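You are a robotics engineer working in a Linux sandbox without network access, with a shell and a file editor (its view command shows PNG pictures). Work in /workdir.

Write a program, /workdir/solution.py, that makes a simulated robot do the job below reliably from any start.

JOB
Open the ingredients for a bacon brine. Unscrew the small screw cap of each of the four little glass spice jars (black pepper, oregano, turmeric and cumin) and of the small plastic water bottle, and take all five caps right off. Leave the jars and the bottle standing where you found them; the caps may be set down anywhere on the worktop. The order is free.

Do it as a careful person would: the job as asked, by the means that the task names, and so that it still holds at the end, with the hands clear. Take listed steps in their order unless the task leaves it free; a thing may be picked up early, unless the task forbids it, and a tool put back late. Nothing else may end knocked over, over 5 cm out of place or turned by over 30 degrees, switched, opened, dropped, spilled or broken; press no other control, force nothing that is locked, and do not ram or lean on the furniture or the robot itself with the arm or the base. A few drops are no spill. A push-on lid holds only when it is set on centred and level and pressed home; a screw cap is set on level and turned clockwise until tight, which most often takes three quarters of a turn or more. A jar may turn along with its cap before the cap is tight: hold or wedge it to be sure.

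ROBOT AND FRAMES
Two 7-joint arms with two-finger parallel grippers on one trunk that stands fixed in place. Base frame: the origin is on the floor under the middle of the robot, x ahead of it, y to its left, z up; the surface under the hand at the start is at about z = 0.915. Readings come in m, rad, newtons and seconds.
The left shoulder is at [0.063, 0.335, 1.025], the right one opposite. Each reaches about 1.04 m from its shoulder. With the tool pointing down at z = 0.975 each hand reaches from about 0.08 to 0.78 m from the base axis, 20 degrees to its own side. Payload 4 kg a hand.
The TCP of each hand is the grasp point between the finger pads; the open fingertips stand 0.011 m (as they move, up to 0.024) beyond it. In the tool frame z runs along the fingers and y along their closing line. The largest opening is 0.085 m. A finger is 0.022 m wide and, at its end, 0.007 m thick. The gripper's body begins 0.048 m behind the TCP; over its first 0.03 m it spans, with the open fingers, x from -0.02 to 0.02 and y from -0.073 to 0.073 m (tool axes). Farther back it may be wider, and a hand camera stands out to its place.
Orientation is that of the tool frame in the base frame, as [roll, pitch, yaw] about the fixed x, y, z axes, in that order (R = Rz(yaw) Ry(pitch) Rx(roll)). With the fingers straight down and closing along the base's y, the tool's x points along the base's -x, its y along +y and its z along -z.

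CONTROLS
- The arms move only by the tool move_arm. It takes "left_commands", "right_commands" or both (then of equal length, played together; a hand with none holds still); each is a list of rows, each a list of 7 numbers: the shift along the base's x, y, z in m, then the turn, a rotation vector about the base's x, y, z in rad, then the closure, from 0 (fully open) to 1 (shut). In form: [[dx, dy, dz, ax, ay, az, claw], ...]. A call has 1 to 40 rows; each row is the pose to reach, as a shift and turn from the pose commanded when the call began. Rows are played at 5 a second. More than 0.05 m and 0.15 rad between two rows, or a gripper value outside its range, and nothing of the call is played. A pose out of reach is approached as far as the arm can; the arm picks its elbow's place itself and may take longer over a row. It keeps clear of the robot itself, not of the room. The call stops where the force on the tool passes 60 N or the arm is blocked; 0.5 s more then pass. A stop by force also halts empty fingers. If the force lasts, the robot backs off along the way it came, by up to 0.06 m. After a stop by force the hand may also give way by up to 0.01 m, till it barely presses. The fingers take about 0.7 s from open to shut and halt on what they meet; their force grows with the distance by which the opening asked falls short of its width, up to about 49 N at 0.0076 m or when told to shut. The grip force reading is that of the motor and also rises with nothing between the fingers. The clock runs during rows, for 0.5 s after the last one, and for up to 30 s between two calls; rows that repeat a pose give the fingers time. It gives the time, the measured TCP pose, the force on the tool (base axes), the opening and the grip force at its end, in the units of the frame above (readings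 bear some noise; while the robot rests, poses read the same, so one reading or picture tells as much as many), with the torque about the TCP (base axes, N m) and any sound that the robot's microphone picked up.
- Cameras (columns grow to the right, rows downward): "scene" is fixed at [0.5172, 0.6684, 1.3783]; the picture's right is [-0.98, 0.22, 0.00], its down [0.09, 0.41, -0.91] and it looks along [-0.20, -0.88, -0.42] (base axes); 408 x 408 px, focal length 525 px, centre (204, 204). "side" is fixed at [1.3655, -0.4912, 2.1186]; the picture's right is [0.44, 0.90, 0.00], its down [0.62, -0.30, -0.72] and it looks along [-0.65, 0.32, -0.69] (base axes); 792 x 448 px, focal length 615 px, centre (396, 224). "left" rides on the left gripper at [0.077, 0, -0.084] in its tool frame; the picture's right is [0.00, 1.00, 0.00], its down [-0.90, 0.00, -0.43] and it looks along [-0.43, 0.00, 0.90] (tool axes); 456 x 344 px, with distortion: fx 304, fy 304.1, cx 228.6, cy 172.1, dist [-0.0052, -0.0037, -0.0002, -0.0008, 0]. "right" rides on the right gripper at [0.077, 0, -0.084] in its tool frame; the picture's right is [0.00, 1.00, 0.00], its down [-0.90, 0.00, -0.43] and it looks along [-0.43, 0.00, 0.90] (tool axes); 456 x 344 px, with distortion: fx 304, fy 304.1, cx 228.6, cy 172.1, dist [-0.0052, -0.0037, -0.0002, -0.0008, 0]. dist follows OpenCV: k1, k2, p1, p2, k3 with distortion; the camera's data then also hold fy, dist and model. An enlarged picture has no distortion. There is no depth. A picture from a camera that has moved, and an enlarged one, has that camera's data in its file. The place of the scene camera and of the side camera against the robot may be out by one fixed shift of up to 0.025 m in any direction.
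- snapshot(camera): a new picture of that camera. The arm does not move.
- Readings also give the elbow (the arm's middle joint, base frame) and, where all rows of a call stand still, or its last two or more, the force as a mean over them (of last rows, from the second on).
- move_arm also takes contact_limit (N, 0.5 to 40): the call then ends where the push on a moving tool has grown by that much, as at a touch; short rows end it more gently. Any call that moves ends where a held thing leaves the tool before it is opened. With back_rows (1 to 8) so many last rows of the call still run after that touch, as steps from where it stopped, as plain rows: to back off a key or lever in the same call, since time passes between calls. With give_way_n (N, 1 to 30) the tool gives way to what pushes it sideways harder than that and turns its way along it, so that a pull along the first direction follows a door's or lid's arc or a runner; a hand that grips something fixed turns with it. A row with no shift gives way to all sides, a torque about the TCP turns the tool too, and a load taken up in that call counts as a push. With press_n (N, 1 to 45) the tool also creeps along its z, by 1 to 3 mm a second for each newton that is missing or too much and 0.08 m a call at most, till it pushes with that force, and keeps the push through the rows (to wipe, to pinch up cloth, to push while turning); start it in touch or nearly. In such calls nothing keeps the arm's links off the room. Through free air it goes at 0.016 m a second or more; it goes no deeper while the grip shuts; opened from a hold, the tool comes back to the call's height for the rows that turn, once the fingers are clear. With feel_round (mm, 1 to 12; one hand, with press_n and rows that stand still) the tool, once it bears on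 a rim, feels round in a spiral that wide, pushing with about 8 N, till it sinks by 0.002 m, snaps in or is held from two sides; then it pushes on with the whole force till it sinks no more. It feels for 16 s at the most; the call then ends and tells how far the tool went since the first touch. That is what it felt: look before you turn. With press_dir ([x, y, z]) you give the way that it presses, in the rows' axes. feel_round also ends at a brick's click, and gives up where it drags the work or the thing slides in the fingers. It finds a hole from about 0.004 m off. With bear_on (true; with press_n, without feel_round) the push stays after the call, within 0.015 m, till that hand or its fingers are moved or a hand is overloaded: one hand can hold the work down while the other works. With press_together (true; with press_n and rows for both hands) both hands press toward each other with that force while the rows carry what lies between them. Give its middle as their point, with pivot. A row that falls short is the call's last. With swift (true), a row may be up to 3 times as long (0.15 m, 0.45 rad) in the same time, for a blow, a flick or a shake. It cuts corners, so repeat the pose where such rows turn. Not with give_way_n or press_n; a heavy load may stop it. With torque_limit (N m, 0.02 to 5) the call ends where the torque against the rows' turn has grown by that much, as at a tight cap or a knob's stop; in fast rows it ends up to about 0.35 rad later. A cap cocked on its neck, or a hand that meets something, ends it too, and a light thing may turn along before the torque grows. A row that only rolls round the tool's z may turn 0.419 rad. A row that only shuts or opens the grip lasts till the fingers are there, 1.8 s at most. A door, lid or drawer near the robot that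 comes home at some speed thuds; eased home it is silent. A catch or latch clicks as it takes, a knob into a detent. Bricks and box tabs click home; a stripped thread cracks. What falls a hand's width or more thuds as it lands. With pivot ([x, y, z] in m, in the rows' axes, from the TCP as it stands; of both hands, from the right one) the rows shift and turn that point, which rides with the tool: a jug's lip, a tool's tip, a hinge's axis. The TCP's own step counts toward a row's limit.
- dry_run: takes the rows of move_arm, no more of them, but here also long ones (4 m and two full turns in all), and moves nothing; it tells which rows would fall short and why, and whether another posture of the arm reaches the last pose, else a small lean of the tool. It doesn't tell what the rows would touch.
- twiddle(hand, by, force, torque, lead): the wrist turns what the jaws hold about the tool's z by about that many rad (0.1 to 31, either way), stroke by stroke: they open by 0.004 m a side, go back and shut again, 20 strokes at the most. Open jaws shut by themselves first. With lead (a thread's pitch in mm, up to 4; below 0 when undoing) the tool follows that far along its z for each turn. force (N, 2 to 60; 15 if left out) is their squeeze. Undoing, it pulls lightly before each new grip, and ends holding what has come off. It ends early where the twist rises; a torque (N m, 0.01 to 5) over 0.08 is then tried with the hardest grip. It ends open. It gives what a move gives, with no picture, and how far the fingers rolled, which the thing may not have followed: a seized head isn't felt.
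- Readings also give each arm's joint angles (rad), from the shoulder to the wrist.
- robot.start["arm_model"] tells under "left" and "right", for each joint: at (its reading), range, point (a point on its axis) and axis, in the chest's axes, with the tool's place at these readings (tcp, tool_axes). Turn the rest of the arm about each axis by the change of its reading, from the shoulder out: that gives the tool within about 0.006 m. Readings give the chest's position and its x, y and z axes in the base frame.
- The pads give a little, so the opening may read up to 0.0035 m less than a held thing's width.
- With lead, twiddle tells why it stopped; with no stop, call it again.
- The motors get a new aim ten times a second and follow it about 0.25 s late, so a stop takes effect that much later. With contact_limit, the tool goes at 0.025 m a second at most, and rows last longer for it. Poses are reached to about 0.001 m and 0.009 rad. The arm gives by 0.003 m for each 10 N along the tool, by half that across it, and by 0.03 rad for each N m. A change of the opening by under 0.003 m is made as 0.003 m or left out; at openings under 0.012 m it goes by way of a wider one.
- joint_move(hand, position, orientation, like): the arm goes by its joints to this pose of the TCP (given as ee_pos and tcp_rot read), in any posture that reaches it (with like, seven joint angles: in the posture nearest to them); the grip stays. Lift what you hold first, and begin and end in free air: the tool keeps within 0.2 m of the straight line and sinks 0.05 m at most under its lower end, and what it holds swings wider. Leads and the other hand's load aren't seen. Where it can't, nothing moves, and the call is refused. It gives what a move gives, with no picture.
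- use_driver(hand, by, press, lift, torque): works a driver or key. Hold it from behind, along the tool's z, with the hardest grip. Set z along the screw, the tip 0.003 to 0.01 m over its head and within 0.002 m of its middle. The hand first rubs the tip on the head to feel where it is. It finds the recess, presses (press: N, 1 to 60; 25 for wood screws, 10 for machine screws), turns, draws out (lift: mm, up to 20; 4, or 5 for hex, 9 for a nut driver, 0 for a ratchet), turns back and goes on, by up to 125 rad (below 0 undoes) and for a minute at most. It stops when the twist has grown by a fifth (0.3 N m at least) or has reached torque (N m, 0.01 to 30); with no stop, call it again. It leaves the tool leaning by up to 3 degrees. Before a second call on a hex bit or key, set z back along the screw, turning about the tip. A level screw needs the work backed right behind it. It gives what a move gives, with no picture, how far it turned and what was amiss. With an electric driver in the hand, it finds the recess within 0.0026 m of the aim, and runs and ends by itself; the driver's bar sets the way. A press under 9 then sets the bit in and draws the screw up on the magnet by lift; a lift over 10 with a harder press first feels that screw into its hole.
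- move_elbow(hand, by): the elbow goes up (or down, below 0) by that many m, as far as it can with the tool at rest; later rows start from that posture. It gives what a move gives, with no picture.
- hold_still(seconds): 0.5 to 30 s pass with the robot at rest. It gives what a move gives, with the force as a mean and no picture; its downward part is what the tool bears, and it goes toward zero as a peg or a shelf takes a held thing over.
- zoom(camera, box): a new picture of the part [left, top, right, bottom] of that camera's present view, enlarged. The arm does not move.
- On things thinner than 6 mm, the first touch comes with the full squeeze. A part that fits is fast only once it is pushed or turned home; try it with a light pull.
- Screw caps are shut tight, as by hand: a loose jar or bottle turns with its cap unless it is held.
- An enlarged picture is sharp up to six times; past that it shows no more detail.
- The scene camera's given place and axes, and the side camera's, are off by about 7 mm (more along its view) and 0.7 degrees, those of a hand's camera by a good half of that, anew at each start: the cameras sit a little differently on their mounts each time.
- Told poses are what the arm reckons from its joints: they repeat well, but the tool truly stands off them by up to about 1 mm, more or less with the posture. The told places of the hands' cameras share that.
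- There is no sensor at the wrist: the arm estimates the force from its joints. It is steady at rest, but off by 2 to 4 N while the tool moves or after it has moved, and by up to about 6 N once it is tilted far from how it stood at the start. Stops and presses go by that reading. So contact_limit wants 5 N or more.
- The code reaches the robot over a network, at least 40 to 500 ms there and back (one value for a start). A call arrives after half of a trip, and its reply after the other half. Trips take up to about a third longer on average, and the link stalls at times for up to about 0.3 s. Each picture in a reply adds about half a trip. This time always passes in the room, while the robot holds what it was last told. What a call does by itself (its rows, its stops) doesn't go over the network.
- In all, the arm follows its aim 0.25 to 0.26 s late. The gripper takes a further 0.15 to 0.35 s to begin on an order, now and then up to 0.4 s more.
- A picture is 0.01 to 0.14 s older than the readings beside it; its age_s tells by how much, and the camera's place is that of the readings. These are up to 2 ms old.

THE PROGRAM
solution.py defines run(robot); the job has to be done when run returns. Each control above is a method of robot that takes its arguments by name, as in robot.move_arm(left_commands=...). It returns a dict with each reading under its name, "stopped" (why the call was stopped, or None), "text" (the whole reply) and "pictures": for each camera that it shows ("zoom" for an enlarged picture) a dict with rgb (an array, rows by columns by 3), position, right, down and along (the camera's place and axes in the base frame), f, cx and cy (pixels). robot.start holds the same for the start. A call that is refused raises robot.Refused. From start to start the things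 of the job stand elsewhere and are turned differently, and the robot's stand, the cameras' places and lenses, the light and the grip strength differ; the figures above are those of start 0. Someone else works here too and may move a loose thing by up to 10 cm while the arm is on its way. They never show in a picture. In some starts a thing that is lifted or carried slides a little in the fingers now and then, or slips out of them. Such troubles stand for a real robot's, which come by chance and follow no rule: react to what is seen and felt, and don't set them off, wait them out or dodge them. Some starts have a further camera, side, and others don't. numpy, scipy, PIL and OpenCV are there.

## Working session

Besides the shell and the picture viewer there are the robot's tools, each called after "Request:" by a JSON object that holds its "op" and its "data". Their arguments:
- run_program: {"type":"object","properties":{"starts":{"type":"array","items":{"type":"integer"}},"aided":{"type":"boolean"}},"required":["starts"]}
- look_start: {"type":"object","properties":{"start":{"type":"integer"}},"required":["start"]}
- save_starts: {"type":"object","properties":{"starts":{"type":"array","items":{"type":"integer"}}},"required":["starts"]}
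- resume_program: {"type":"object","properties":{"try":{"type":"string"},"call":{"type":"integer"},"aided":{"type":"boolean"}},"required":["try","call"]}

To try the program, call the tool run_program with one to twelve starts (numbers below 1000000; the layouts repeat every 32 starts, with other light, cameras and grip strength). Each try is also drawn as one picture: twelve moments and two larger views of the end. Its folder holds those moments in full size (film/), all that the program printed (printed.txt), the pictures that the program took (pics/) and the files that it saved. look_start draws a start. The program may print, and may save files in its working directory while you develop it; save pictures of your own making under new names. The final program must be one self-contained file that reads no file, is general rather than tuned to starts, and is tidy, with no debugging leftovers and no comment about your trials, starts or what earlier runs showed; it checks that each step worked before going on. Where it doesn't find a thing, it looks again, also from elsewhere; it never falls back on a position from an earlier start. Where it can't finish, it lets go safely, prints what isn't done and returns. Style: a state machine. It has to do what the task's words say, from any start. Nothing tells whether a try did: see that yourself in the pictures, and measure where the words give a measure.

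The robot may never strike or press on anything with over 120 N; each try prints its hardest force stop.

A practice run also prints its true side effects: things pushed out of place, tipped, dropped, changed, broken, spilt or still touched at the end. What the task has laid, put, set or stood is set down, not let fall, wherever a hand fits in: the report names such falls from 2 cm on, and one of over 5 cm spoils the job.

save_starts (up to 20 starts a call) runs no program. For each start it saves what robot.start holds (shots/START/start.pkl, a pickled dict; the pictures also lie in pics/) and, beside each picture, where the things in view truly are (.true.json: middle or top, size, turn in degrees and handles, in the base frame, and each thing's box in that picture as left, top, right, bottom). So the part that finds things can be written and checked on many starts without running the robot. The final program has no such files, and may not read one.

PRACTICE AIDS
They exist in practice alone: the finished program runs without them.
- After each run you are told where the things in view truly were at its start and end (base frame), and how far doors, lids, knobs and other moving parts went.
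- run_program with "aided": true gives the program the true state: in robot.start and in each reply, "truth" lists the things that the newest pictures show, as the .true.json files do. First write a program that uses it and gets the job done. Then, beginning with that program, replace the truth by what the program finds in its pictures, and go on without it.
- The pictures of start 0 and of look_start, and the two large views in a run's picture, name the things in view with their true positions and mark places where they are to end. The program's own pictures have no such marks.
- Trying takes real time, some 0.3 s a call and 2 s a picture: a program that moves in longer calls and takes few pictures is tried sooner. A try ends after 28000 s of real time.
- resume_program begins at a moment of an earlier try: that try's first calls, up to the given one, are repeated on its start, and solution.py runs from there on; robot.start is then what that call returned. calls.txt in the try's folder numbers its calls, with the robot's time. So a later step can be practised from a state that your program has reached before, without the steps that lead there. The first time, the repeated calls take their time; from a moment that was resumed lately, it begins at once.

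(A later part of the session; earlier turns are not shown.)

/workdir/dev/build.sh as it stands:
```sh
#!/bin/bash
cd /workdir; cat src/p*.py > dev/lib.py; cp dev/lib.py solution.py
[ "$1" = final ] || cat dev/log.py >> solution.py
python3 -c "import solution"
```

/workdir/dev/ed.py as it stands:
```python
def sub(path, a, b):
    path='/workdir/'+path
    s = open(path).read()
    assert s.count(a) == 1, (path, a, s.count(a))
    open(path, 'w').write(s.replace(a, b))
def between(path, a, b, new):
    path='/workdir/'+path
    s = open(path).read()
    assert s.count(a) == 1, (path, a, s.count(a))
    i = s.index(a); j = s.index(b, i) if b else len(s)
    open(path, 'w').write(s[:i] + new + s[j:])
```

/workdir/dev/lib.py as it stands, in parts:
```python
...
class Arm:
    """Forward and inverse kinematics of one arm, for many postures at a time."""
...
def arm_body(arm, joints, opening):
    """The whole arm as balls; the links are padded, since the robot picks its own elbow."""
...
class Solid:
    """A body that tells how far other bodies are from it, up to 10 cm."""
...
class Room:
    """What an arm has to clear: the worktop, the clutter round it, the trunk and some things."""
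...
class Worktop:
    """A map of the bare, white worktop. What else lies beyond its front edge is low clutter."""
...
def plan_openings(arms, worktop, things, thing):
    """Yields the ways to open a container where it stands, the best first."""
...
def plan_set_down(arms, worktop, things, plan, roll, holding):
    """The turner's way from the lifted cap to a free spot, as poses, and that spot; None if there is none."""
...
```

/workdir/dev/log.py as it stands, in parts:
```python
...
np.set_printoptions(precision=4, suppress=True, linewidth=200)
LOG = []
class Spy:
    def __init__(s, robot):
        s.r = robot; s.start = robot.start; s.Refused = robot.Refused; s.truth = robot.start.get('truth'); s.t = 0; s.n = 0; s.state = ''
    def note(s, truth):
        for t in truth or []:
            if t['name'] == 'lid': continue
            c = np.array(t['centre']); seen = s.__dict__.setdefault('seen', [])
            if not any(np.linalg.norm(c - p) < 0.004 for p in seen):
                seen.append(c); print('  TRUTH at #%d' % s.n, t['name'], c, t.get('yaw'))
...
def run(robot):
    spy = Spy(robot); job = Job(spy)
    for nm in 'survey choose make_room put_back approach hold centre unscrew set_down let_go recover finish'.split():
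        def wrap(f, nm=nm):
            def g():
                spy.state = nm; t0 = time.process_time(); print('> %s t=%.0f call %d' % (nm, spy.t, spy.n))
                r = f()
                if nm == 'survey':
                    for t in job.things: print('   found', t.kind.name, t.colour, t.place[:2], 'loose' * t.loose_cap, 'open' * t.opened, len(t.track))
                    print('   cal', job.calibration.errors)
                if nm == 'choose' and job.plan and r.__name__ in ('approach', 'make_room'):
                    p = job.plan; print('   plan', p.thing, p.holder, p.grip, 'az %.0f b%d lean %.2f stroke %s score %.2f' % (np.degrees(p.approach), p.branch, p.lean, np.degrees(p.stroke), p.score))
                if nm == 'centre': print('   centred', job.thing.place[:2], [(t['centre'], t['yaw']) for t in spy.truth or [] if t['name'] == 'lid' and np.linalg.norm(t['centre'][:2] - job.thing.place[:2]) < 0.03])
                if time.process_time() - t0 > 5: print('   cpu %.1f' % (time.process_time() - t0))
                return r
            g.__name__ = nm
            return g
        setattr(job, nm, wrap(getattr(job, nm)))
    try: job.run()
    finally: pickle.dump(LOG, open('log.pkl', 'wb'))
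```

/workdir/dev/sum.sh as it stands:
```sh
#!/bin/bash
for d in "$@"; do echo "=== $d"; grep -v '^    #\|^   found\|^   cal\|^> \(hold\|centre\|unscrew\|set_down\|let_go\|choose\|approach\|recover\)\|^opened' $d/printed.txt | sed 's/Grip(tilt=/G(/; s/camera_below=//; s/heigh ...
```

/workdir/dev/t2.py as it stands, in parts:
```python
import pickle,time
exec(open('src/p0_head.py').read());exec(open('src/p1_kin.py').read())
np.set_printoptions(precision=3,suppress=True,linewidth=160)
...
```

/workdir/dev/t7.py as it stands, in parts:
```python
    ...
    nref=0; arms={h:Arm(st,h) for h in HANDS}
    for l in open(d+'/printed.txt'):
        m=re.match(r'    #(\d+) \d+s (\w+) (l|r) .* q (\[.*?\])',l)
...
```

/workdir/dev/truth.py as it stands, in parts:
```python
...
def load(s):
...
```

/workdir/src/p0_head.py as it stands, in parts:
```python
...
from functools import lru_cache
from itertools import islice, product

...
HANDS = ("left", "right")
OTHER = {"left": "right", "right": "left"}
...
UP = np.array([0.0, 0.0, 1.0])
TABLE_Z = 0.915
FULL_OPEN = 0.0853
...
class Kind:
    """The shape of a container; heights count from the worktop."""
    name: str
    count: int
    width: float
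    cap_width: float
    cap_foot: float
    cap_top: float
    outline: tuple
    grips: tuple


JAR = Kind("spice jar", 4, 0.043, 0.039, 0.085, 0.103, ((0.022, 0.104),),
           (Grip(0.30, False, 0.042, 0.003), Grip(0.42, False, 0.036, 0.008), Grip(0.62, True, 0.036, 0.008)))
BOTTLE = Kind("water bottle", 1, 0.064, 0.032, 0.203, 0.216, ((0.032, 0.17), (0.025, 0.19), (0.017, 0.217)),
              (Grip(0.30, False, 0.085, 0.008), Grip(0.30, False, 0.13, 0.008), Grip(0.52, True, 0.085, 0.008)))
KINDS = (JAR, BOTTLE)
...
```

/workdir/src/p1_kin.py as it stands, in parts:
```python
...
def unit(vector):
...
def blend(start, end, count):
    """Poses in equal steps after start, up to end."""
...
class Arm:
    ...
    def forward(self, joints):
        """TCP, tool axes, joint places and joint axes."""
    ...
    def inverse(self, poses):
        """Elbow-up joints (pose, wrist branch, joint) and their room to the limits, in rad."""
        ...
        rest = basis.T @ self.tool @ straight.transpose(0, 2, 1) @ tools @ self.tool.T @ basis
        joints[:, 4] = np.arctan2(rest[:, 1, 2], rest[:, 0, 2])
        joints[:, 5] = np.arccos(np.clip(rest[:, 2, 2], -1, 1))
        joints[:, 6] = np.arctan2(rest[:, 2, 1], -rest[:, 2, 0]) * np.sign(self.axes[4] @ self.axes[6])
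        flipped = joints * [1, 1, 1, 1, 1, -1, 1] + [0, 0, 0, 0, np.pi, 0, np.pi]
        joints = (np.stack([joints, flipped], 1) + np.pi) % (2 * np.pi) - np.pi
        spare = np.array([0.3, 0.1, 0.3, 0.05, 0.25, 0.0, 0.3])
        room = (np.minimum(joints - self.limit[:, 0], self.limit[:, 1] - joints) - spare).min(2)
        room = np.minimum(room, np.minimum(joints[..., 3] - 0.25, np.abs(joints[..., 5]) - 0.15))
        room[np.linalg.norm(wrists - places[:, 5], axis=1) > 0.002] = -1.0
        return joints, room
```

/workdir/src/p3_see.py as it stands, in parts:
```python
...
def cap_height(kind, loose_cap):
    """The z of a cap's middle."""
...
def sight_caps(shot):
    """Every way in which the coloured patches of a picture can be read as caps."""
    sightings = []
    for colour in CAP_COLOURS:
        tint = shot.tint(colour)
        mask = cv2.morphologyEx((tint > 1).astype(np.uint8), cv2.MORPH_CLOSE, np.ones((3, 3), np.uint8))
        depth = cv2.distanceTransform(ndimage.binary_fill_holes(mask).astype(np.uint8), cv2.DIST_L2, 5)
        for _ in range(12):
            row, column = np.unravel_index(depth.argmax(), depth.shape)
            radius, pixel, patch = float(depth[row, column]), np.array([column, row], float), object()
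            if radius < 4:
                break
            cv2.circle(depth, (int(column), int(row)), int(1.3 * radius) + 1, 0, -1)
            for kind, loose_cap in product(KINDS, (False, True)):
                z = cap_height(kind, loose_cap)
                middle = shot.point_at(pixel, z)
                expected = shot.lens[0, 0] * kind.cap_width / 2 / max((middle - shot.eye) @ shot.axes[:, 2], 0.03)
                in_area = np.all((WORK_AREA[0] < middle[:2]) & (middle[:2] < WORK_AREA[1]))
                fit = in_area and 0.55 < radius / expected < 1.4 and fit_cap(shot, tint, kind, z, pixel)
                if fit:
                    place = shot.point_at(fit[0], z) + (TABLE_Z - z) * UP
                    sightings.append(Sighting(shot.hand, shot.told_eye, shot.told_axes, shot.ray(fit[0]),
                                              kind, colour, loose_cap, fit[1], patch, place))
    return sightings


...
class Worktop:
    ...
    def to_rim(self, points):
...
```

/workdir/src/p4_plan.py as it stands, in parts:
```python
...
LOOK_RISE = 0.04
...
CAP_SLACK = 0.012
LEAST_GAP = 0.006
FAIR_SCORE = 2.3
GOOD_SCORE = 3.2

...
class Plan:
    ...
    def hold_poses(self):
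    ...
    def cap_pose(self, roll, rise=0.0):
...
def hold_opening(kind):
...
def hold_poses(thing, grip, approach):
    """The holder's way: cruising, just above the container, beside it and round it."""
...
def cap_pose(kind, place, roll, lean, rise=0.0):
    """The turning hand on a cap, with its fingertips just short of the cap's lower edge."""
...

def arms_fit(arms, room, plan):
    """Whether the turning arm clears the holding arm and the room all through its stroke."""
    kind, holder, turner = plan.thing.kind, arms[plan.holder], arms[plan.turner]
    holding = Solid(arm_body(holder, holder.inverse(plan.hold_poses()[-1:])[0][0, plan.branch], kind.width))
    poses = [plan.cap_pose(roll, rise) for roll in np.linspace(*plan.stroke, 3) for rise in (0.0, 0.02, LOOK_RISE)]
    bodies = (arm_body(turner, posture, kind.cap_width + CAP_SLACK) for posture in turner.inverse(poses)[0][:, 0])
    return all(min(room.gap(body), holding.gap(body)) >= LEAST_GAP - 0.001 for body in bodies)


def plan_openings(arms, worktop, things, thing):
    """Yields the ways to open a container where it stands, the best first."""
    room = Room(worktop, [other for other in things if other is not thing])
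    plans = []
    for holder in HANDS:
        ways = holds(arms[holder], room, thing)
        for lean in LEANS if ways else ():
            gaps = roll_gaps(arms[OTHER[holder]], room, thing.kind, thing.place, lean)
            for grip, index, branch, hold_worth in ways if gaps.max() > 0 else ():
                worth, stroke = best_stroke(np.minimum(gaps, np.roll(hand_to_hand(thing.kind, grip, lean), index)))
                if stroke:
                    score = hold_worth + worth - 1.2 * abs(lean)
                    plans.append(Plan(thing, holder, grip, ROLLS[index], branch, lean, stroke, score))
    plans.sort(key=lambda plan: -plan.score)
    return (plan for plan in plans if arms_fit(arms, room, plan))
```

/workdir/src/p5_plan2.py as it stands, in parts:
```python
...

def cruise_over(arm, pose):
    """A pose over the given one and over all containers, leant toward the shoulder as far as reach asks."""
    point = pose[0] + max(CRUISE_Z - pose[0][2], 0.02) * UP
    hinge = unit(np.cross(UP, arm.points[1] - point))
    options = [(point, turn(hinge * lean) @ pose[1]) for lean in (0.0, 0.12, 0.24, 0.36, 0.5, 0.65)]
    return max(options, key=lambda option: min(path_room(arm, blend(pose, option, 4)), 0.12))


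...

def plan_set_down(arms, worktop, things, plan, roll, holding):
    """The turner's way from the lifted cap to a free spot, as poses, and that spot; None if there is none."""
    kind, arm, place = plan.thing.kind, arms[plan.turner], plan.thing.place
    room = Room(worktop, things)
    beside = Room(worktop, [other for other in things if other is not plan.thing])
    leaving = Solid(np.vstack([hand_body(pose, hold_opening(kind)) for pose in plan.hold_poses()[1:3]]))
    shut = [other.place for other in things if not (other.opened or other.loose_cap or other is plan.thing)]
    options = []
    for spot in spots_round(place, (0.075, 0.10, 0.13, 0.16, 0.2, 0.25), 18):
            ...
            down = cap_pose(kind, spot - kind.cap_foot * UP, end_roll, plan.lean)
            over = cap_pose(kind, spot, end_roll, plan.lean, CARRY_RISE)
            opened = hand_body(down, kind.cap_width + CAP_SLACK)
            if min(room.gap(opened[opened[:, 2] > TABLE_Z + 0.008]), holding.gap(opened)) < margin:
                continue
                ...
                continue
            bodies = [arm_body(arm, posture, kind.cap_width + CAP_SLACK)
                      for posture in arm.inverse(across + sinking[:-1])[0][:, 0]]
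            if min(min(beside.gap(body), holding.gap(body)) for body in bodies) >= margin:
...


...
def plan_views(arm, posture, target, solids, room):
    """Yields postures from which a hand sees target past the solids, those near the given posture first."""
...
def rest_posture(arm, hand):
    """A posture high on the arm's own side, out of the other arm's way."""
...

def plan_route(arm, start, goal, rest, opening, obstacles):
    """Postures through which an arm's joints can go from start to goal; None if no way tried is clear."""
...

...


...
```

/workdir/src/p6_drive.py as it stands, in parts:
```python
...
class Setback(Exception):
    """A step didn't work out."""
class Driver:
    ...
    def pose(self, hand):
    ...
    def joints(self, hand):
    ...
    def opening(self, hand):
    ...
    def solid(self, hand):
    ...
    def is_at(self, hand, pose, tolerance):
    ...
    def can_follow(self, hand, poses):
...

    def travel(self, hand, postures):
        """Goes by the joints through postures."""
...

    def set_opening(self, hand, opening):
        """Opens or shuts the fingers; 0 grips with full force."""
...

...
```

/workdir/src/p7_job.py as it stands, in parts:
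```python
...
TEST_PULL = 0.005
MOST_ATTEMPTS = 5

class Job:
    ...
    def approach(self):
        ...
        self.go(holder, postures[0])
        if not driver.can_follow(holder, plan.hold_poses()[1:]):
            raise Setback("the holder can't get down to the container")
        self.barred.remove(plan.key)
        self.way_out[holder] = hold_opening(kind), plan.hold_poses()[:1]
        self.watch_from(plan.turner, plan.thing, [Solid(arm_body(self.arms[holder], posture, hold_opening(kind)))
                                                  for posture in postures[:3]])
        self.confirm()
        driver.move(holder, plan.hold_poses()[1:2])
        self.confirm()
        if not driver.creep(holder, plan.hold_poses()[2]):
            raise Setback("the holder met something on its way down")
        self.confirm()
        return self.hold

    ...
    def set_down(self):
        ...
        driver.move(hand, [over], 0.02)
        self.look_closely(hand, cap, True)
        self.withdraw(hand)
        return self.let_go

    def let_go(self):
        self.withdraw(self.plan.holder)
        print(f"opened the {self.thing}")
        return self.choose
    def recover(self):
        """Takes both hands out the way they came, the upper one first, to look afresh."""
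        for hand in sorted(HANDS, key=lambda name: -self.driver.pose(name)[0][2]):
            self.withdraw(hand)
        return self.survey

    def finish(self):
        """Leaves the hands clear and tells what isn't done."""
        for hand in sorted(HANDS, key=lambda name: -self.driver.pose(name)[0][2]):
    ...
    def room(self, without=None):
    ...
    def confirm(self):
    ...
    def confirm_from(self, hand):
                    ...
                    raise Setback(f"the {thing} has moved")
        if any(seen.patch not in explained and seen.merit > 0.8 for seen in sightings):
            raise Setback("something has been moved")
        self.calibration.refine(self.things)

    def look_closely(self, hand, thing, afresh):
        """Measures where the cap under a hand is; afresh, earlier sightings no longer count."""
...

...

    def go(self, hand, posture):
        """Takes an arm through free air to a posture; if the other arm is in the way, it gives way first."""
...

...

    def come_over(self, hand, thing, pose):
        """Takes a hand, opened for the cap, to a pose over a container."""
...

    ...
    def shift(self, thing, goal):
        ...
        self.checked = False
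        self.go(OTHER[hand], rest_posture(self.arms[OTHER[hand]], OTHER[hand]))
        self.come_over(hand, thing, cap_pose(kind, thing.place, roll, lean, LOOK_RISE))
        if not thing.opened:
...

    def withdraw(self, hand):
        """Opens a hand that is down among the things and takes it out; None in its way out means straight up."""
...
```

```bash
cd /workdir; python3 - <<'EOF'
import sys; sys.path.insert(0,'dev')
from ed import *
between('src/p5_plan2.py','def plan_route(',None,'''def plan_route(arm, start, goal, rest, opening, obstacles, barred):
    """Postures through which an arm's joints can go to goal, not first to a barred one; None if none is clear."""
    def gap(posture):
        body = arm_body(arm, posture, opening)
        return min(obstacle.gap(body) for obstacle in obstacles)

    def is_clear(here, there):
        leg = np.linspace(here, there, int(np.abs(there - here).max() / 0.12) + 2)
        points = arm.forward(leg)[0]
        line = points[-1] - points[0]
        along = np.clip((points - points[0]) @ line / max(line @ line, 1e-9), 0, 1)
        if (np.linalg.norm(points - points[0] - np.outer(along, line), axis=1).max() > 0.17
                or points[:, 2].min() < min(points[0, 2], points[-1, 2]) - 0.035):
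            return False
        needed = np.minimum(ROUTE_GAP, np.linspace(gap(here), gap(there), len(leg)) - 0.004)
        return all(gap(posture) >= least for posture, least in zip(leg[1:-1], needed[1:-1]))

    if gap(goal) < 0.012:
        return None
    raised = np.array([0.0, -0.3, 0.0, -0.1, 0.0, 0.0, 0.0])
    stops = [rest, start + raised, goal + raised]
    for (here, there), share, lift, wrist in product(((start, goal), (start, rest), (rest, goal)),
                                                     (0.33, 0.67), (0.0, 1.0), (0.8, -0.8)):
        stop = here + (there - here) * share + lift * raised
        if stop[5] * wrist > -0.4:
            stop[5] = wrist * max(stop[5] / wrist, 1.0)
            stops.append(stop)
    stops = [start, goal] + [stop for stop in stops if abs(stop[5]) > 0.6 and gap(stop) >= ROUTE_GAP]
    queue, reached = [(0.0, 0.0, [0])], set()
    while queue:
        _, cost, path = heappop(queue)
        here = stops[path[-1]]
        if path[-1] in reached or (len(path) > 1 and not is_clear(stops[path[-2]], here)):
            continue
        if here is goal:
            return [stops[index] for index in path[1:]]
        reached.add(path[-1])
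        for index, there in enumerate(stops):
            if index not in reached and (len(path) > 1 or all(np.abs(there - bar).max() > 0.02 for bar in barred)):
                total = cost + np.abs(there - here).max() + 0.5
                heappush(queue, (total + np.abs(goal - there).max(), total, path + [index]))
    return None
''')
sub('src/p4_plan.py','LEAST_GAP = 0.006\n','LEAST_GAP = 0.006\nROUTE_GAP = 0.03\n')
sub('src/p0_head.py','from itertools','from heapq import heappop, heappush\nfrom itertools')
sub('src/p1_kin.py','np.abs(joints[..., 5]) - 0.15','np.abs(joints[..., 5]) - 0.25')
# cruise poses in arms_fit / set-down
s=open('src/p5_plan2.py').read()
i=s.index('def cruise_over'); j=s.index('def plan_set_down')
blk=s[i:j]; open('src/p5_plan2.py','w').write(s[:i]+s[j:])
sub('src/p4_plan.py','def arms_fit(',blk+'def arms_fit(')
between('src/p4_plan.py','def arms_fit(','def plan_openings','''def arms_fit(arms, room, plan):
    """Whether the turning arm clears the holding arm and the room on its way down and all through its stroke."""
    kind, holder, turner = plan.thing.kind, arms[plan.holder], arms[plan.turner]
    holding = Solid(arm_body(holder, holder.inverse(plan.hold_poses()[-1:])[0][0, plan.branch], kind.width))

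    def least_gap(poses):
        bodies = (arm_body(turner, posture, kind.cap_width + CAP_SLACK) for posture in turner.inverse(poses)[0][:, 0])
        return min(min(room.gap(body), holding.gap(body)) for body in bodies)

    poses = [plan.cap_pose(roll, rise) for roll in np.linspace(*plan.stroke, 3) for rise in (0.0, 0.02, LOOK_RISE)]
    way_in = blend(poses[-1], cruise_over(turner, poses[-1]), 3)
    return least_gap(poses + way_in) >= LEAST_GAP - 0.001 and least_gap(way_in[-1:]) > 0.02


''')
sub('src/p5_plan2.py','''            bodies = [arm_body(arm, posture, kind.cap_width + CAP_SLACK)
                      for posture in arm.inverse(across + sinking[:-1])[0][:, 0]]''','''            bodies = [arm_body(arm, posture, kind.cap_width + CAP_SLACK) for posture in
                      arm.inverse(across + sinking[:-1] + blend(over, cruise_over(arm, over), 2))[0][:, 0]]''')
between('src/p6_drive.py','    def travel(','    def set_opening','''    def swing(self, hand, posture):
        """Goes by the joints to a posture; False if the robot finds no way there."""
        point, tool = (part[0] for part in self.arms[hand].forward(posture)[:2])
        try:
            self.now = self.robot.joint_move(hand=hand, position=point.tolist(), like=posture.tolist(),
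                                             orientation=Rotation.from_matrix(tool).as_euler("xyz").tolist())
        except self.robot.Refused:
            return False
        self.aim[hand] = point, tool
        if self.now["stopped"] or not self.is_at(hand, (point, tool), 0.01):
            self.aim[hand] = self.pose(hand)
            raise Setback(f"the {hand} arm was held up ({self.now['stopped']})")
        return True

''')
P='src/p7_job.py'
between(P,'    def go(self','    def come_over','''    def reach(self, hand, posture):
        """Takes an arm through free air to a posture, round the other arm; False if it finds no way."""
        driver, arm = self.driver, self.arms[hand]
        obstacles, barred = [self.room(), driver.solid(OTHER[hand])], []
        if np.abs(driver.joints(hand) - posture).max() < 0.03:
            return True
        for _ in range(10):
            route = plan_route(arm, driver.joints(hand), posture, rest_posture(arm, hand), driver.opening(hand),
                               obstacles, barred)
            if route is None:
                break
            if not driver.swing(hand, route[0]):
                barred.append(route[0])
            elif len(route) == 1:
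                return True
            else:
                barred = []
        return False

    def rest(self, hand):
        return self.way_out[hand] is None and self.reach(hand, rest_posture(self.arms[hand], hand))

    def go(self, hand, posture):
        """Takes an arm to a posture; if the other arm is in the way, that one gives way first."""
        if not (self.reach(hand, posture) or (self.rest(OTHER[hand]) and self.reach(hand, posture))):
            raise Setback(f"no clear way for the {hand} arm")

    def watch_from(self, hand, thing, solids):
        """Takes a hand to where it sees a container's cap past the solids, or else out of the way."""
        target = thing.place + (cap_height(thing.kind, False) - TABLE_Z) * UP
        views = plan_views(self.arms[hand], self.driver.joints(hand), target, solids, self.room(thing))
        self.driver.set_opening(hand, FULL_OPEN)
        if not (any(self.reach(hand, posture) for posture in islice(views, 4)) or self.rest(hand)):
            raise Setback(f"the {hand} arm can't get out of the way")

''')
sub(P,'''        if not driver.can_follow(holder, plan.hold_poses()[1:]):
            raise Setback("the holder can't get down to the container")
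        self.barred.remove(plan.key)
        self.way_out[holder] = hold_opening(kind), plan.hold_poses()[:1]
        self.watch_from(plan.turner, plan.thing, [Solid(arm_body(self.arms[holder], posture, hold_opening(kind)))
                                                  for posture in postures[:3]])
        self.confirm()
''','''        self.watch_from(plan.turner, plan.thing, [Solid(arm_body(self.arms[holder], posture, hold_opening(kind)))
                                                  for posture in postures[:3]])
        if not driver.can_follow(holder, plan.hold_poses()[1:]):
            raise Setback("the holder can't get down to the container")
        self.barred.remove(plan.key)
        self.confirm()
        self.way_out[holder] = hold_opening(kind), plan.hold_poses()[:1]
''')
sub(P,'''        self.look_closely(hand, cap, True)
        self.withdraw(hand)
        return self.let_go

    def let_go(self):
        self.withdraw(self.plan.holder)
''','''        self.look_closely(hand, cap, True)
        return self.let_go

    def let_go(self):
        self.clear_hands()
''')
sub(P,'''        """Takes both hands out the way they came, the upper one first, to look afresh."""
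        for hand in sorted(HANDS, key=lambda name: -self.driver.pose(name)[0][2]):
            self.withdraw(hand)
''','''        """Clears the hands, to look afresh."""
        self.clear_hands()
''')
sub(P,'''        for hand in sorted(HANDS, key=lambda name: -self.driver.pose(name)[0][2]):
            try:
                self.withdraw(hand)
            except (Setback, self.robot.Refused) as trouble:
                print(f"the {hand} hand isn't clear: {trouble}")
''','''        try:
            self.clear_hands()
        except (Setback, self.robot.Refused) as trouble:
            print(f"the hands aren't clear: {trouble}")
''')
sub(P,'''    def withdraw(self, hand):''','''    def clear_hands(self):
        """Takes the hands out the way they came; the turner goes first, and right out of the holder's way."""
        turner = self.plan.turner if self.plan else HANDS[0]
        self.withdraw(turner)
        self.rest(turner)
        self.withdraw(OTHER[turner])

    def withdraw(self, hand):''')
sub(P,'''        self.go(OTHER[hand], rest_posture(self.arms[OTHER[hand]], OTHER[hand]))
''','''        self.go(OTHER[hand], rest_posture(self.arms[OTHER[hand]], OTHER[hand]))
''')
sub(P,'''        if any(seen.patch not in explained and seen.merit > 0.8 for seen in sightings):
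            raise''','''        if any(seen.patch not in explained and self.is_sure(seen) for seen in sightings):
            raise''')
sub(P,'''    def look_closely(''','''    def is_sure(self, seen):
        """Whether one sighting alone shows a cap: a good fit, from near and from above, on the bare worktop."""
        way = seen.eye - seen.place - (cap_height(seen.kind, seen.loose_cap) - TABLE_Z) * UP
        return (seen.merit > 0.8 and np.linalg.norm(way) < 0.5 and unit(way)[2] > 0.6
                and self.worktop.to_rim(seen.place[None])[0] > 0)

    def look_closely(''')
sub(P,"MOST_ATTEMPTS = 5","MOST_ATTEMPTS = 6")
sub('src/p0_head.py','    count: int\n','    count: int\n    colours: tuple\n')
sub('src/p0_head.py','Kind("spice jar", 4, 0.043','Kind("spice jar", 4, ("yellow", "orange", "green"), 0.043')
sub('src/p0_head.py','Kind("water bottle", 1, 0.064','Kind("water bottle", 1, ("yellow",), 0.064')
sub('src/p3_see.py','product(KINDS, (False, True)):','product([kind for kind in KINDS if colour in kind.colours], (False, True)):')
sub('dev/log.py',"if t['name'] == 'lid': continue","if t['name'] not in ('spice jar', 'water bottle'): continue")
EOF
dev/build.sh; cat dev/t3.py dev/truth.py dev/fakeworktop.py
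```

```text
import time,sys
for f in ('src/p0_head','src/p1_kin','src/p2_model','dev/fakeworktop','src/p4_plan','dev/truth'): exec(open(f+'.py').read())
np.set_printoptions(precision=3,suppress=True,linewidth=200)
print(CAMERA_AXES)
for k in KINDS:
  for g in k.grips:
    for l in (0,-.44,.44) if k is JAR else (0,): print(k.grips.index(g),l,(hand_to_hand(k,g,l)*1000).round().astype(int)[:19])
    t=Thing(k,'',np.array([0.5,0,TABLE_Z]));w=hold_poses(t,g,0);R=Room(Worktop(0,9),[t])
    print('   own gaps',np.array([R.gap(hand_body(p,hold_opening(k))) for p in w]),'low',(lambda b:(b[:,2]-b[:,3]).min()-TABLE_Z)(hand_body(w[-1],k.width)))
for s in range(32):
    d,T,edge=load(s);arms={h:Arm(d,h) for h in HANDS};W=Worktop(edge,edge+0.385);out=[];t0=time.time()
    for t in T:
        p=next(plan_openings(arms,W,T,t),None)
        out.append('NONE'.ljust(32) if p is None else '%s g%d az%3d b%d l%3d st%3d %.2f |'%(p.holder[0],t.kind.grips.index(p.grip),np.degrees(p.approach).round(),p.branch,round(np.degrees(p.lean)),round(np.degrees(p.stroke[1]-p.stroke[0])),p.score))
    if 'NONE' in ''.join(out) or 1: print('%2d'%(s),*out,'%.1fs'%(time.time()-t0))
import json,glob,pickle
def load(s):
    d=pickle.load(open(f'/workdir/shots/{s}/start.pkl','rb'));th={}
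    for f in glob.glob(f'/workdir/shots/{s}/pics/*.true.json'):
        for t in json.load(open(f))['things']: th[(t['name'],tuple(t['centre']))]=t
    T=[Thing(JAR if t['name']=='spice jar' else BOTTLE,'?',np.array(t['centre'][:2]+[TABLE_Z])) for t in th.values() if t['name'] in('spice jar','water bottle')]
    # table edge from the left picture
    c=d['pictures']['left'];g=c['rgb'][:,215:240].min(2).mean(1);r=np.argmax(g>90)
    ray=c['along']+c['down']*(r-c['cy'])/c['f'];edge=(c['position']+ray*(TABLE_Z-c['position'][2])/ray[2])[0]
    return d,T,edge
class Worktop:
    CLUTTER_HEIGHT=0.09
    def __init__(s,edge,back): s.edge=edge;s.back=back
    def to_clutter(s,p): return s.back-p[:,0]
    def to_rim(s,p): return np.minimum(s.back-p[:,0],p[:,0]-s.edge)
```

```bash
cd /workdir; cat > dev/t3.py <<'EOF'
import time,sys
exec(open('dev/lib.py').read()); exec(open('dev/fakeworktop.py').read()); exec(open('dev/truth.py').read())
np.set_printoptions(precision=2,suppress=True,linewidth=200)
for s in map(int,sys.argv[1:]):
    d,T,edge=load(s);arms={h:Arm(d,h) for h in HANDS};W=Worktop(edge,edge+0.385);out=[];t0=time.time()
    rest={h:rest_posture(arms[h],h) for h in HANDS}
    for t in T:
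        p=next(plan_openings(arms,W,T,t),None)
        if p is None: out.append('NONE'.ljust(36)); continue
        H,U=arms[p.holder],arms[p.turner]; qs=H.inverse(p.hold_poses())[0][:,p.branch]; room=Room(W,T)
        r1=plan_route(H,rest[p.holder],qs[0],rest[p.holder],0.065,[room,Solid(arm_body(U,rest[p.turner],0.085))],[])
        sol=[Solid(arm_body(H,q,0.065)) for q in qs]
        v=next(plan_views(U,rest[p.turner],t.place+(t.kind.cap_top-0.008)*UP,sol[:3],Room(W,[o for o in T if o is not t])),None)
        qc=U.inverse([cruise_over(U,p.cap_pose(p.stroke[1],LOOK_RISE))])[0][0,0]
        r2=plan_route(U,rest[p.turner] if v is None else v,qc,rest[p.turner],0.055,[room,sol[3]],[])
        sd=plan_set_down(arms,W,T,p,p.stroke[1],sol[3])
        out.append('%s g%d az%3d b%d l%3d st%3d %.2f %s%s%s%s|'%(p.holder[0],t.kind.grips.index(p.grip),np.degrees(p.approach).round(),p.branch,round(np.degrees(p.lean)),round(np.degrees(p.stroke[1]-p.stroke[0])),p.score,len(r1) if r1 else 'X','N' if v is None else 'v',len(r2) if r2 else 'X','s' if sd else 'X'))
    print('%2d'%(s),*out,'%.0fs'%(time.time()-t0),flush=True)
EOF
export OMP_NUM_THREADS=1; python3 dev/t3.py $(seq 0 15) > /tmp/a.txt & python3 dev/t3.py $(seq 16 31) > /tmp/b.txt; wait; cat /tmp/a.txt /tmp/b.txt
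```

```text
 0 l g0 az 20 b1 l  0 st 80 3.48 2N1s| r g0 az  0 b1 l  0 st 80 3.92 2v1s| l g0 az270 b1 l  0 st 80 3.83 3v1s| l g0 az350 b1 l  0 st 80 3.92 2v1s| l g1 az240 b1 l  0 st100 4.00 3v1s| 14s
 1 r g0 az330 b1 l  0 st 80 3.91 2N1s| r g1 az110 b0 l  0 st 60 3.61 1v1s| r g2 az 90 b0 l  0 st 40 3.64 1v1s| l g0 az240 b1 l  0 st 80 3.90 3v1s| l g0 az250 b0 l  0 st100 4.00 1v1s| 11s
 2 l g1 az260 b0 l-13 st 70 3.39 1v1s| r g0 az 10 b1 l  0 st 80 3.92 2N1s| l g0 az 30 b1 l  0 st 80 3.92 2N1s| l g0 az 10 b1 l  0 st 80 3.76 2N1s| l g1 az350 b0 l-13 st 70 3.35 2v1s| 17s
 3 r g0 az 90 b1 l  0 st 80 3.54 3v1s| l g0 az270 b1 l  0 st 80 3.63 3v1s| l g0 az250 b0 l  0 st 80 3.22 1v1s| l g0 az 10 b1 l  0 st 80 3.92 2v1s| l g0 az280 b1 l  0 st100 4.00 2v1s| 12s
 4 l g0 az  0 b1 l  0 st 80 3.92 2N1s| r g0 az 80 b1 l  0 st 80 3.90 2v1s| r g0 az  0 b1 l  0 st 80 3.92 2v1s| l g0 az340 b1 l  0 st 80 3.90 2v1s| l g0 az330 b0 l  0 st100 4.00 2v1s| 10s
 5 l g0 az 20 b1 l  0 st 80 3.92 2N1s| r g2 az110 b0 l  0 st 40 3.39 2v1s| r g2 az 90 b0 l  0 st 40 3.64 1v1s| l g0 az320 b1 l  0 st 80 3.77 2v1s| l g0 az280 b0 l-13 st100 3.74 2v1s| 9s
 6 l g0 az270 b1 l  0 st 80 3.89 3v1s| r g0 az350 b1 l  0 st 80 3.92 2N1s| l g0 az260 b1 l  0 st 80 3.63 3v1s| r g0 az100 b1 l  0 st 80 3.81 3v1s| l g0 az260 b0 l  0 st100 4.00 1v1s| 9s
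 7 l g0 az240 b1 l  0 st 80 3.67 3v1s| l g1 az280 b1 l-13 st 90 3.36 3v1s| r g0 az120 b1 l  0 st 80 3.90 3v1s| l g0 az220 b0 l  0 st 80 3.49 1v1s| l g0 az280 b0 l  0 st100 4.00 2v1s| 10s
 8 r g2 az350 b0 l  0 st 40 3.62 1v1s| r g1 az 40 b1 l  0 st 60 3.62 2v1s| r g2 az 10 b0 l  0 st 40 3.55 1v1s| l g0 az260 b1 l  0 st 80 3.89 3v1s| l g1 az260 b0 l  0 st100 3.84 1v1s| 8s
 9 l g0 az 20 b1 l  0 st 80 3.92 2v1s| r g0 az 30 b0 l  0 st 80 3.89 2v1s| r g0 az 20 b1 l  0 st 80 3.88 2v1s| l g0 az270 b1 l  0 st 80 3.72 3v1s| l g0 az240 b0 l  0 st100 4.00 1v1s| 8s
10 l g0 az 20 b1 l  0 st 80 3.92 2N1s| l g1 az280 b1 l-25 st 50 3.24 3v1s| l g0 az 30 b1 l  0 st 80 3.91 2N1s| l g1 az330 b1 l  0 st 60 3.76 2v1s| l g0 az340 b0 l-13 st100 3.74 2v1s| 13s
11 r g0 az 80 b1 l  0 st 80 3.81 3v1s| r g0 az 40 b1 l  0 st 80 3.67 2v1s| r g0 az 10 b1 l  0 st 80 3.92 2v1s| l g0 az  0 b1 l  0 st 80 3.92 2v1s| l g0 az330 b0 l  0 st100 4.00 2v1s| 12s
12 r g0 az330 b1 l  0 st 80 3.92 2N1s| r g0 az330 b1 l  0 st 80 3.53 2N1s| NONE                                 l g0 az 10 b0 l  0 st 80 3.90 2N1s| l g0 az330 b0 l  0 st100 4.00 2v1s| 20s
13 r g1 az350 b1 l  0 st 60 3.68 2v1s| r g0 az 40 b1 l  0 st 80 3.72 2v1s| r g0 az 10 b1 l  0 st 80 3.92 2v1s| l g0 az340 b1 l  0 st 80 3.92 2v1s| l g1 az330 b0 l  0 st100 3.85 2v1s| 14s
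14 l g0 az280 b1 l  0 st 80 3.90 3v1s| r g1 az 40 b1 l  0 st 60 3.73 2v1s| l g0 az 30 b1 l  0 st 80 3.92 2N1s| l g0 az  0 b1 l  0 st 80 3.92 2v1s| l g0 az340 b0 l  0 st100 4.00 2v1s| 17s
15 NONE                                 r g0 az 10 b1 l  0 st 80 3.92 2N1s| l g1 az290 b1 l-25 st 50 3.02 3v1s| l g0 az  0 b1 l  0 st 80 3.92 2v1s| l g1 az  0 b0 l-13 st 80 3.60 2v1s| 11s
16 r g2 az  0 b0 l  0 st 40 3.56 1v1s| r g0 az 90 b1 l  0 st 80 3.90 2v1s| l g0 az280 b1 l  0 st 80 3.90 3v1s| l g0 az340 b1 l  0 st 80 3.92 2v1s| l g1 az250 b0 l  0 st100 4.00 2v1s| 11s
17 r g1 az 80 b1 l  0 st 60 3.65 3v1s| NONE                                 r g0 az110 b0 l  0 st 80 3.92 1v1s| r g0 az330 b1 l  0 st 80 3.91 2N1s| l g0 az270 b1 l-13 st100 3.74 3v1s| 9s
18 l g1 az220 b0 l  0 st 60 3.06 1v1s| r g0 az120 b0 l  0 st 80 3.92 1v1s| l g0 az270 b1 l  0 st 80 3.32 3v1s| l g0 az240 b1 l  0 st 80 3.90 3v1s| l g0 az250 b0 l  0 st100 4.00 2v1s| 12s
19 r g0 az330 b0 l-13 st 40 3.12 2N1s| r g0 az 20 b1 l  0 st 80 3.92 2v1s| r g0 az 10 b1 l  0 st 80 3.92 2N1s| l g0 az 10 b1 l-13 st 40 3.24 2N1s| l g0 az  0 b0 l-13 st100 3.74 2v1s| 16s
20 r g0 az 10 b1 l  0 st 80 3.91 2v1s| r g0 az 30 b1 l  0 st 80 3.92 2v1s| r g0 az  0 b1 l  0 st 80 3.92 2v1s| l g0 az  0 b1 l  0 st 80 3.92 2v1s| l g0 az260 b1 l  0 st100 4.00 3v1s| 10s
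21 l g0 az260 b1 l  0 st 80 3.90 3v1s| l g1 az280 b0 l-25 st 30 2.45 1v1s| r g0 az 20 b1 l  0 st 80 3.92 2v1s| l g2 az250 b1 l  0 st 40 3.53 3v1s| l g0 az340 b1 l  0 st100 4.00 2v1s| 8s
22 l g0 az300 b1 l  0 st 80 3.82 2v1s| l g1 az290 b1 l-38 st 30 2.82 3v1s| r g0 az  0 b1 l  0 st 80 3.92 2v1s| l g0 az280 b1 l  0 st 80 3.84 3v1s| l g1 az330 b1 l  0 st100 3.83 2v1s| 8s
23 l g0 az 20 b1 l  0 st 80 3.92 2v1s| r g1 az 40 b1 l  0 st 60 3.70 2v1s| r g0 az 30 b1 l  0 st 80 3.90 2v1s| l g0 az  0 b1 l  0 st 80 3.92 2v1s| l g0 az270 b1 l  0 st100 4.00 3v1s| 8s
24 l g0 az260 b1 l  0 st 80 3.62 3v1s| r g0 az  0 b1 l  0 st 80 3.92 2v1s| r g1 az 90 b0 l-13 st 50 2.75 1v1s| r g1 az100 b0 l-13 st 40 3.19 1v1s| r g0 az 90 b1 l-13 st100 3.74 3v1s| 11s
25 r g1 az 60 b1 l-13 st 40 3.44 3v1s| r g0 az 20 b0 l  0 st 80 3.88 2v1s| l g1 az310 b1 l-38 st 30 2.82 3v1s| l g0 az300 b1 l  0 st 60 3.48 2v1s| l g1 az350 b0 l-13 st 70 3.17 2v1s| 7s
26 l g0 az  0 b1 l  0 st 80 3.92 2v1s| r g0 az 10 b1 l  0 st 80 3.92 2N1s| r g0 az  0 b1 l  0 st 80 3.92 2v1s| l g0 az340 b1 l  0 st 80 3.92 2v1s| l g0 az330 b0 l  0 st100 4.00 Xv1s| 8s
27 l g0 az350 b1 l  0 st 80 3.92 2v1s| l g0 az270 b1 l  0 st 80 3.79 3v1s| r g0 az 10 b1 l  0 st 80 3.91 2v1s| l g1 az250 b1 l  0 st 60 3.82 3v1s| l g0 az350 b0 l  0 st100 4.00 2v1s| 8s
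28 r g0 az330 b1 l  0 st 80 3.91 2N1s| r g0 az 80 b1 l  0 st 80 3.89 2v1s| r g0 az  0 b1 l  0 st 80 3.92 2v1s| r g1 az 50 b1 l-25 st 40 1.79 3v1s| l g0 az330 b1 l  0 st100 4.00 2v1s| 13s
29 l g0 az270 b1 l  0 st 80 3.90 3v1s| r g0 az  0 b1 l  0 st 80 3.92 2N1s| l g0 az 10 b1 l  0 st 80 3.92 2v1s| l g0 az350 b1 l  0 st 80 3.92 2v1s| l g0 az260 b0 l  0 st100 4.00 2v1s| 15s
30 l g0 az 20 b1 l  0 st 80 3.92 2N1s| r g0 az120 b0 l  0 st 80 3.51 1v1s| r g2 az 90 b0 l  0 st 40 3.64 1v1s| l g1 az320 b1 l  0 st 60 3.73 2v1s| l g1 az270 b0 l  0 st100 4.00 1v1s| 14s
31 r g2 az340 b0 l  0 st 40 3.62 2v1s| r g0 az 20 b1 l  0 st 80 3.92 2v1s| l g0 az270 b1 l  0 st 80 3.90 3v1s| l g0 az290 b1 l  0 st 80 3.89 3v1s| l g1 az240 b0 l  0 st100 4.00 1v1s| 13s
```

```bash
cd /workdir; python3 - <<'EOF'
import sys; sys.path.insert(0,'dev')
from ed import *
sub('dev/log.py',"LOG = []\n","""LOG = []
import builtins
TEXT = []
def print(*a):
    line = ' '.join(str(x) for x in a); TEXT.append(line)
    if not line.startswith((' ', '>', 'opened')): builtins.print(line[:200])
""")
sub('dev/log.py',"finally: pickle.dump(LOG, open('log.pkl', 'wb'))","finally: pickle.dump(LOG, open('log.pkl', 'wb')); open('log.txt', 'w').write('\\n'.join(TEXT) + '\\n')")
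EOF
sed -i 's/printed.txt/log.txt/g' dev/sum.sh dev/t6.py dev/t7.py; for d in runs/00[67]*; do cp $d/printed.txt $d/log.txt; done; dev/build.sh
```

```text
(no output)
```

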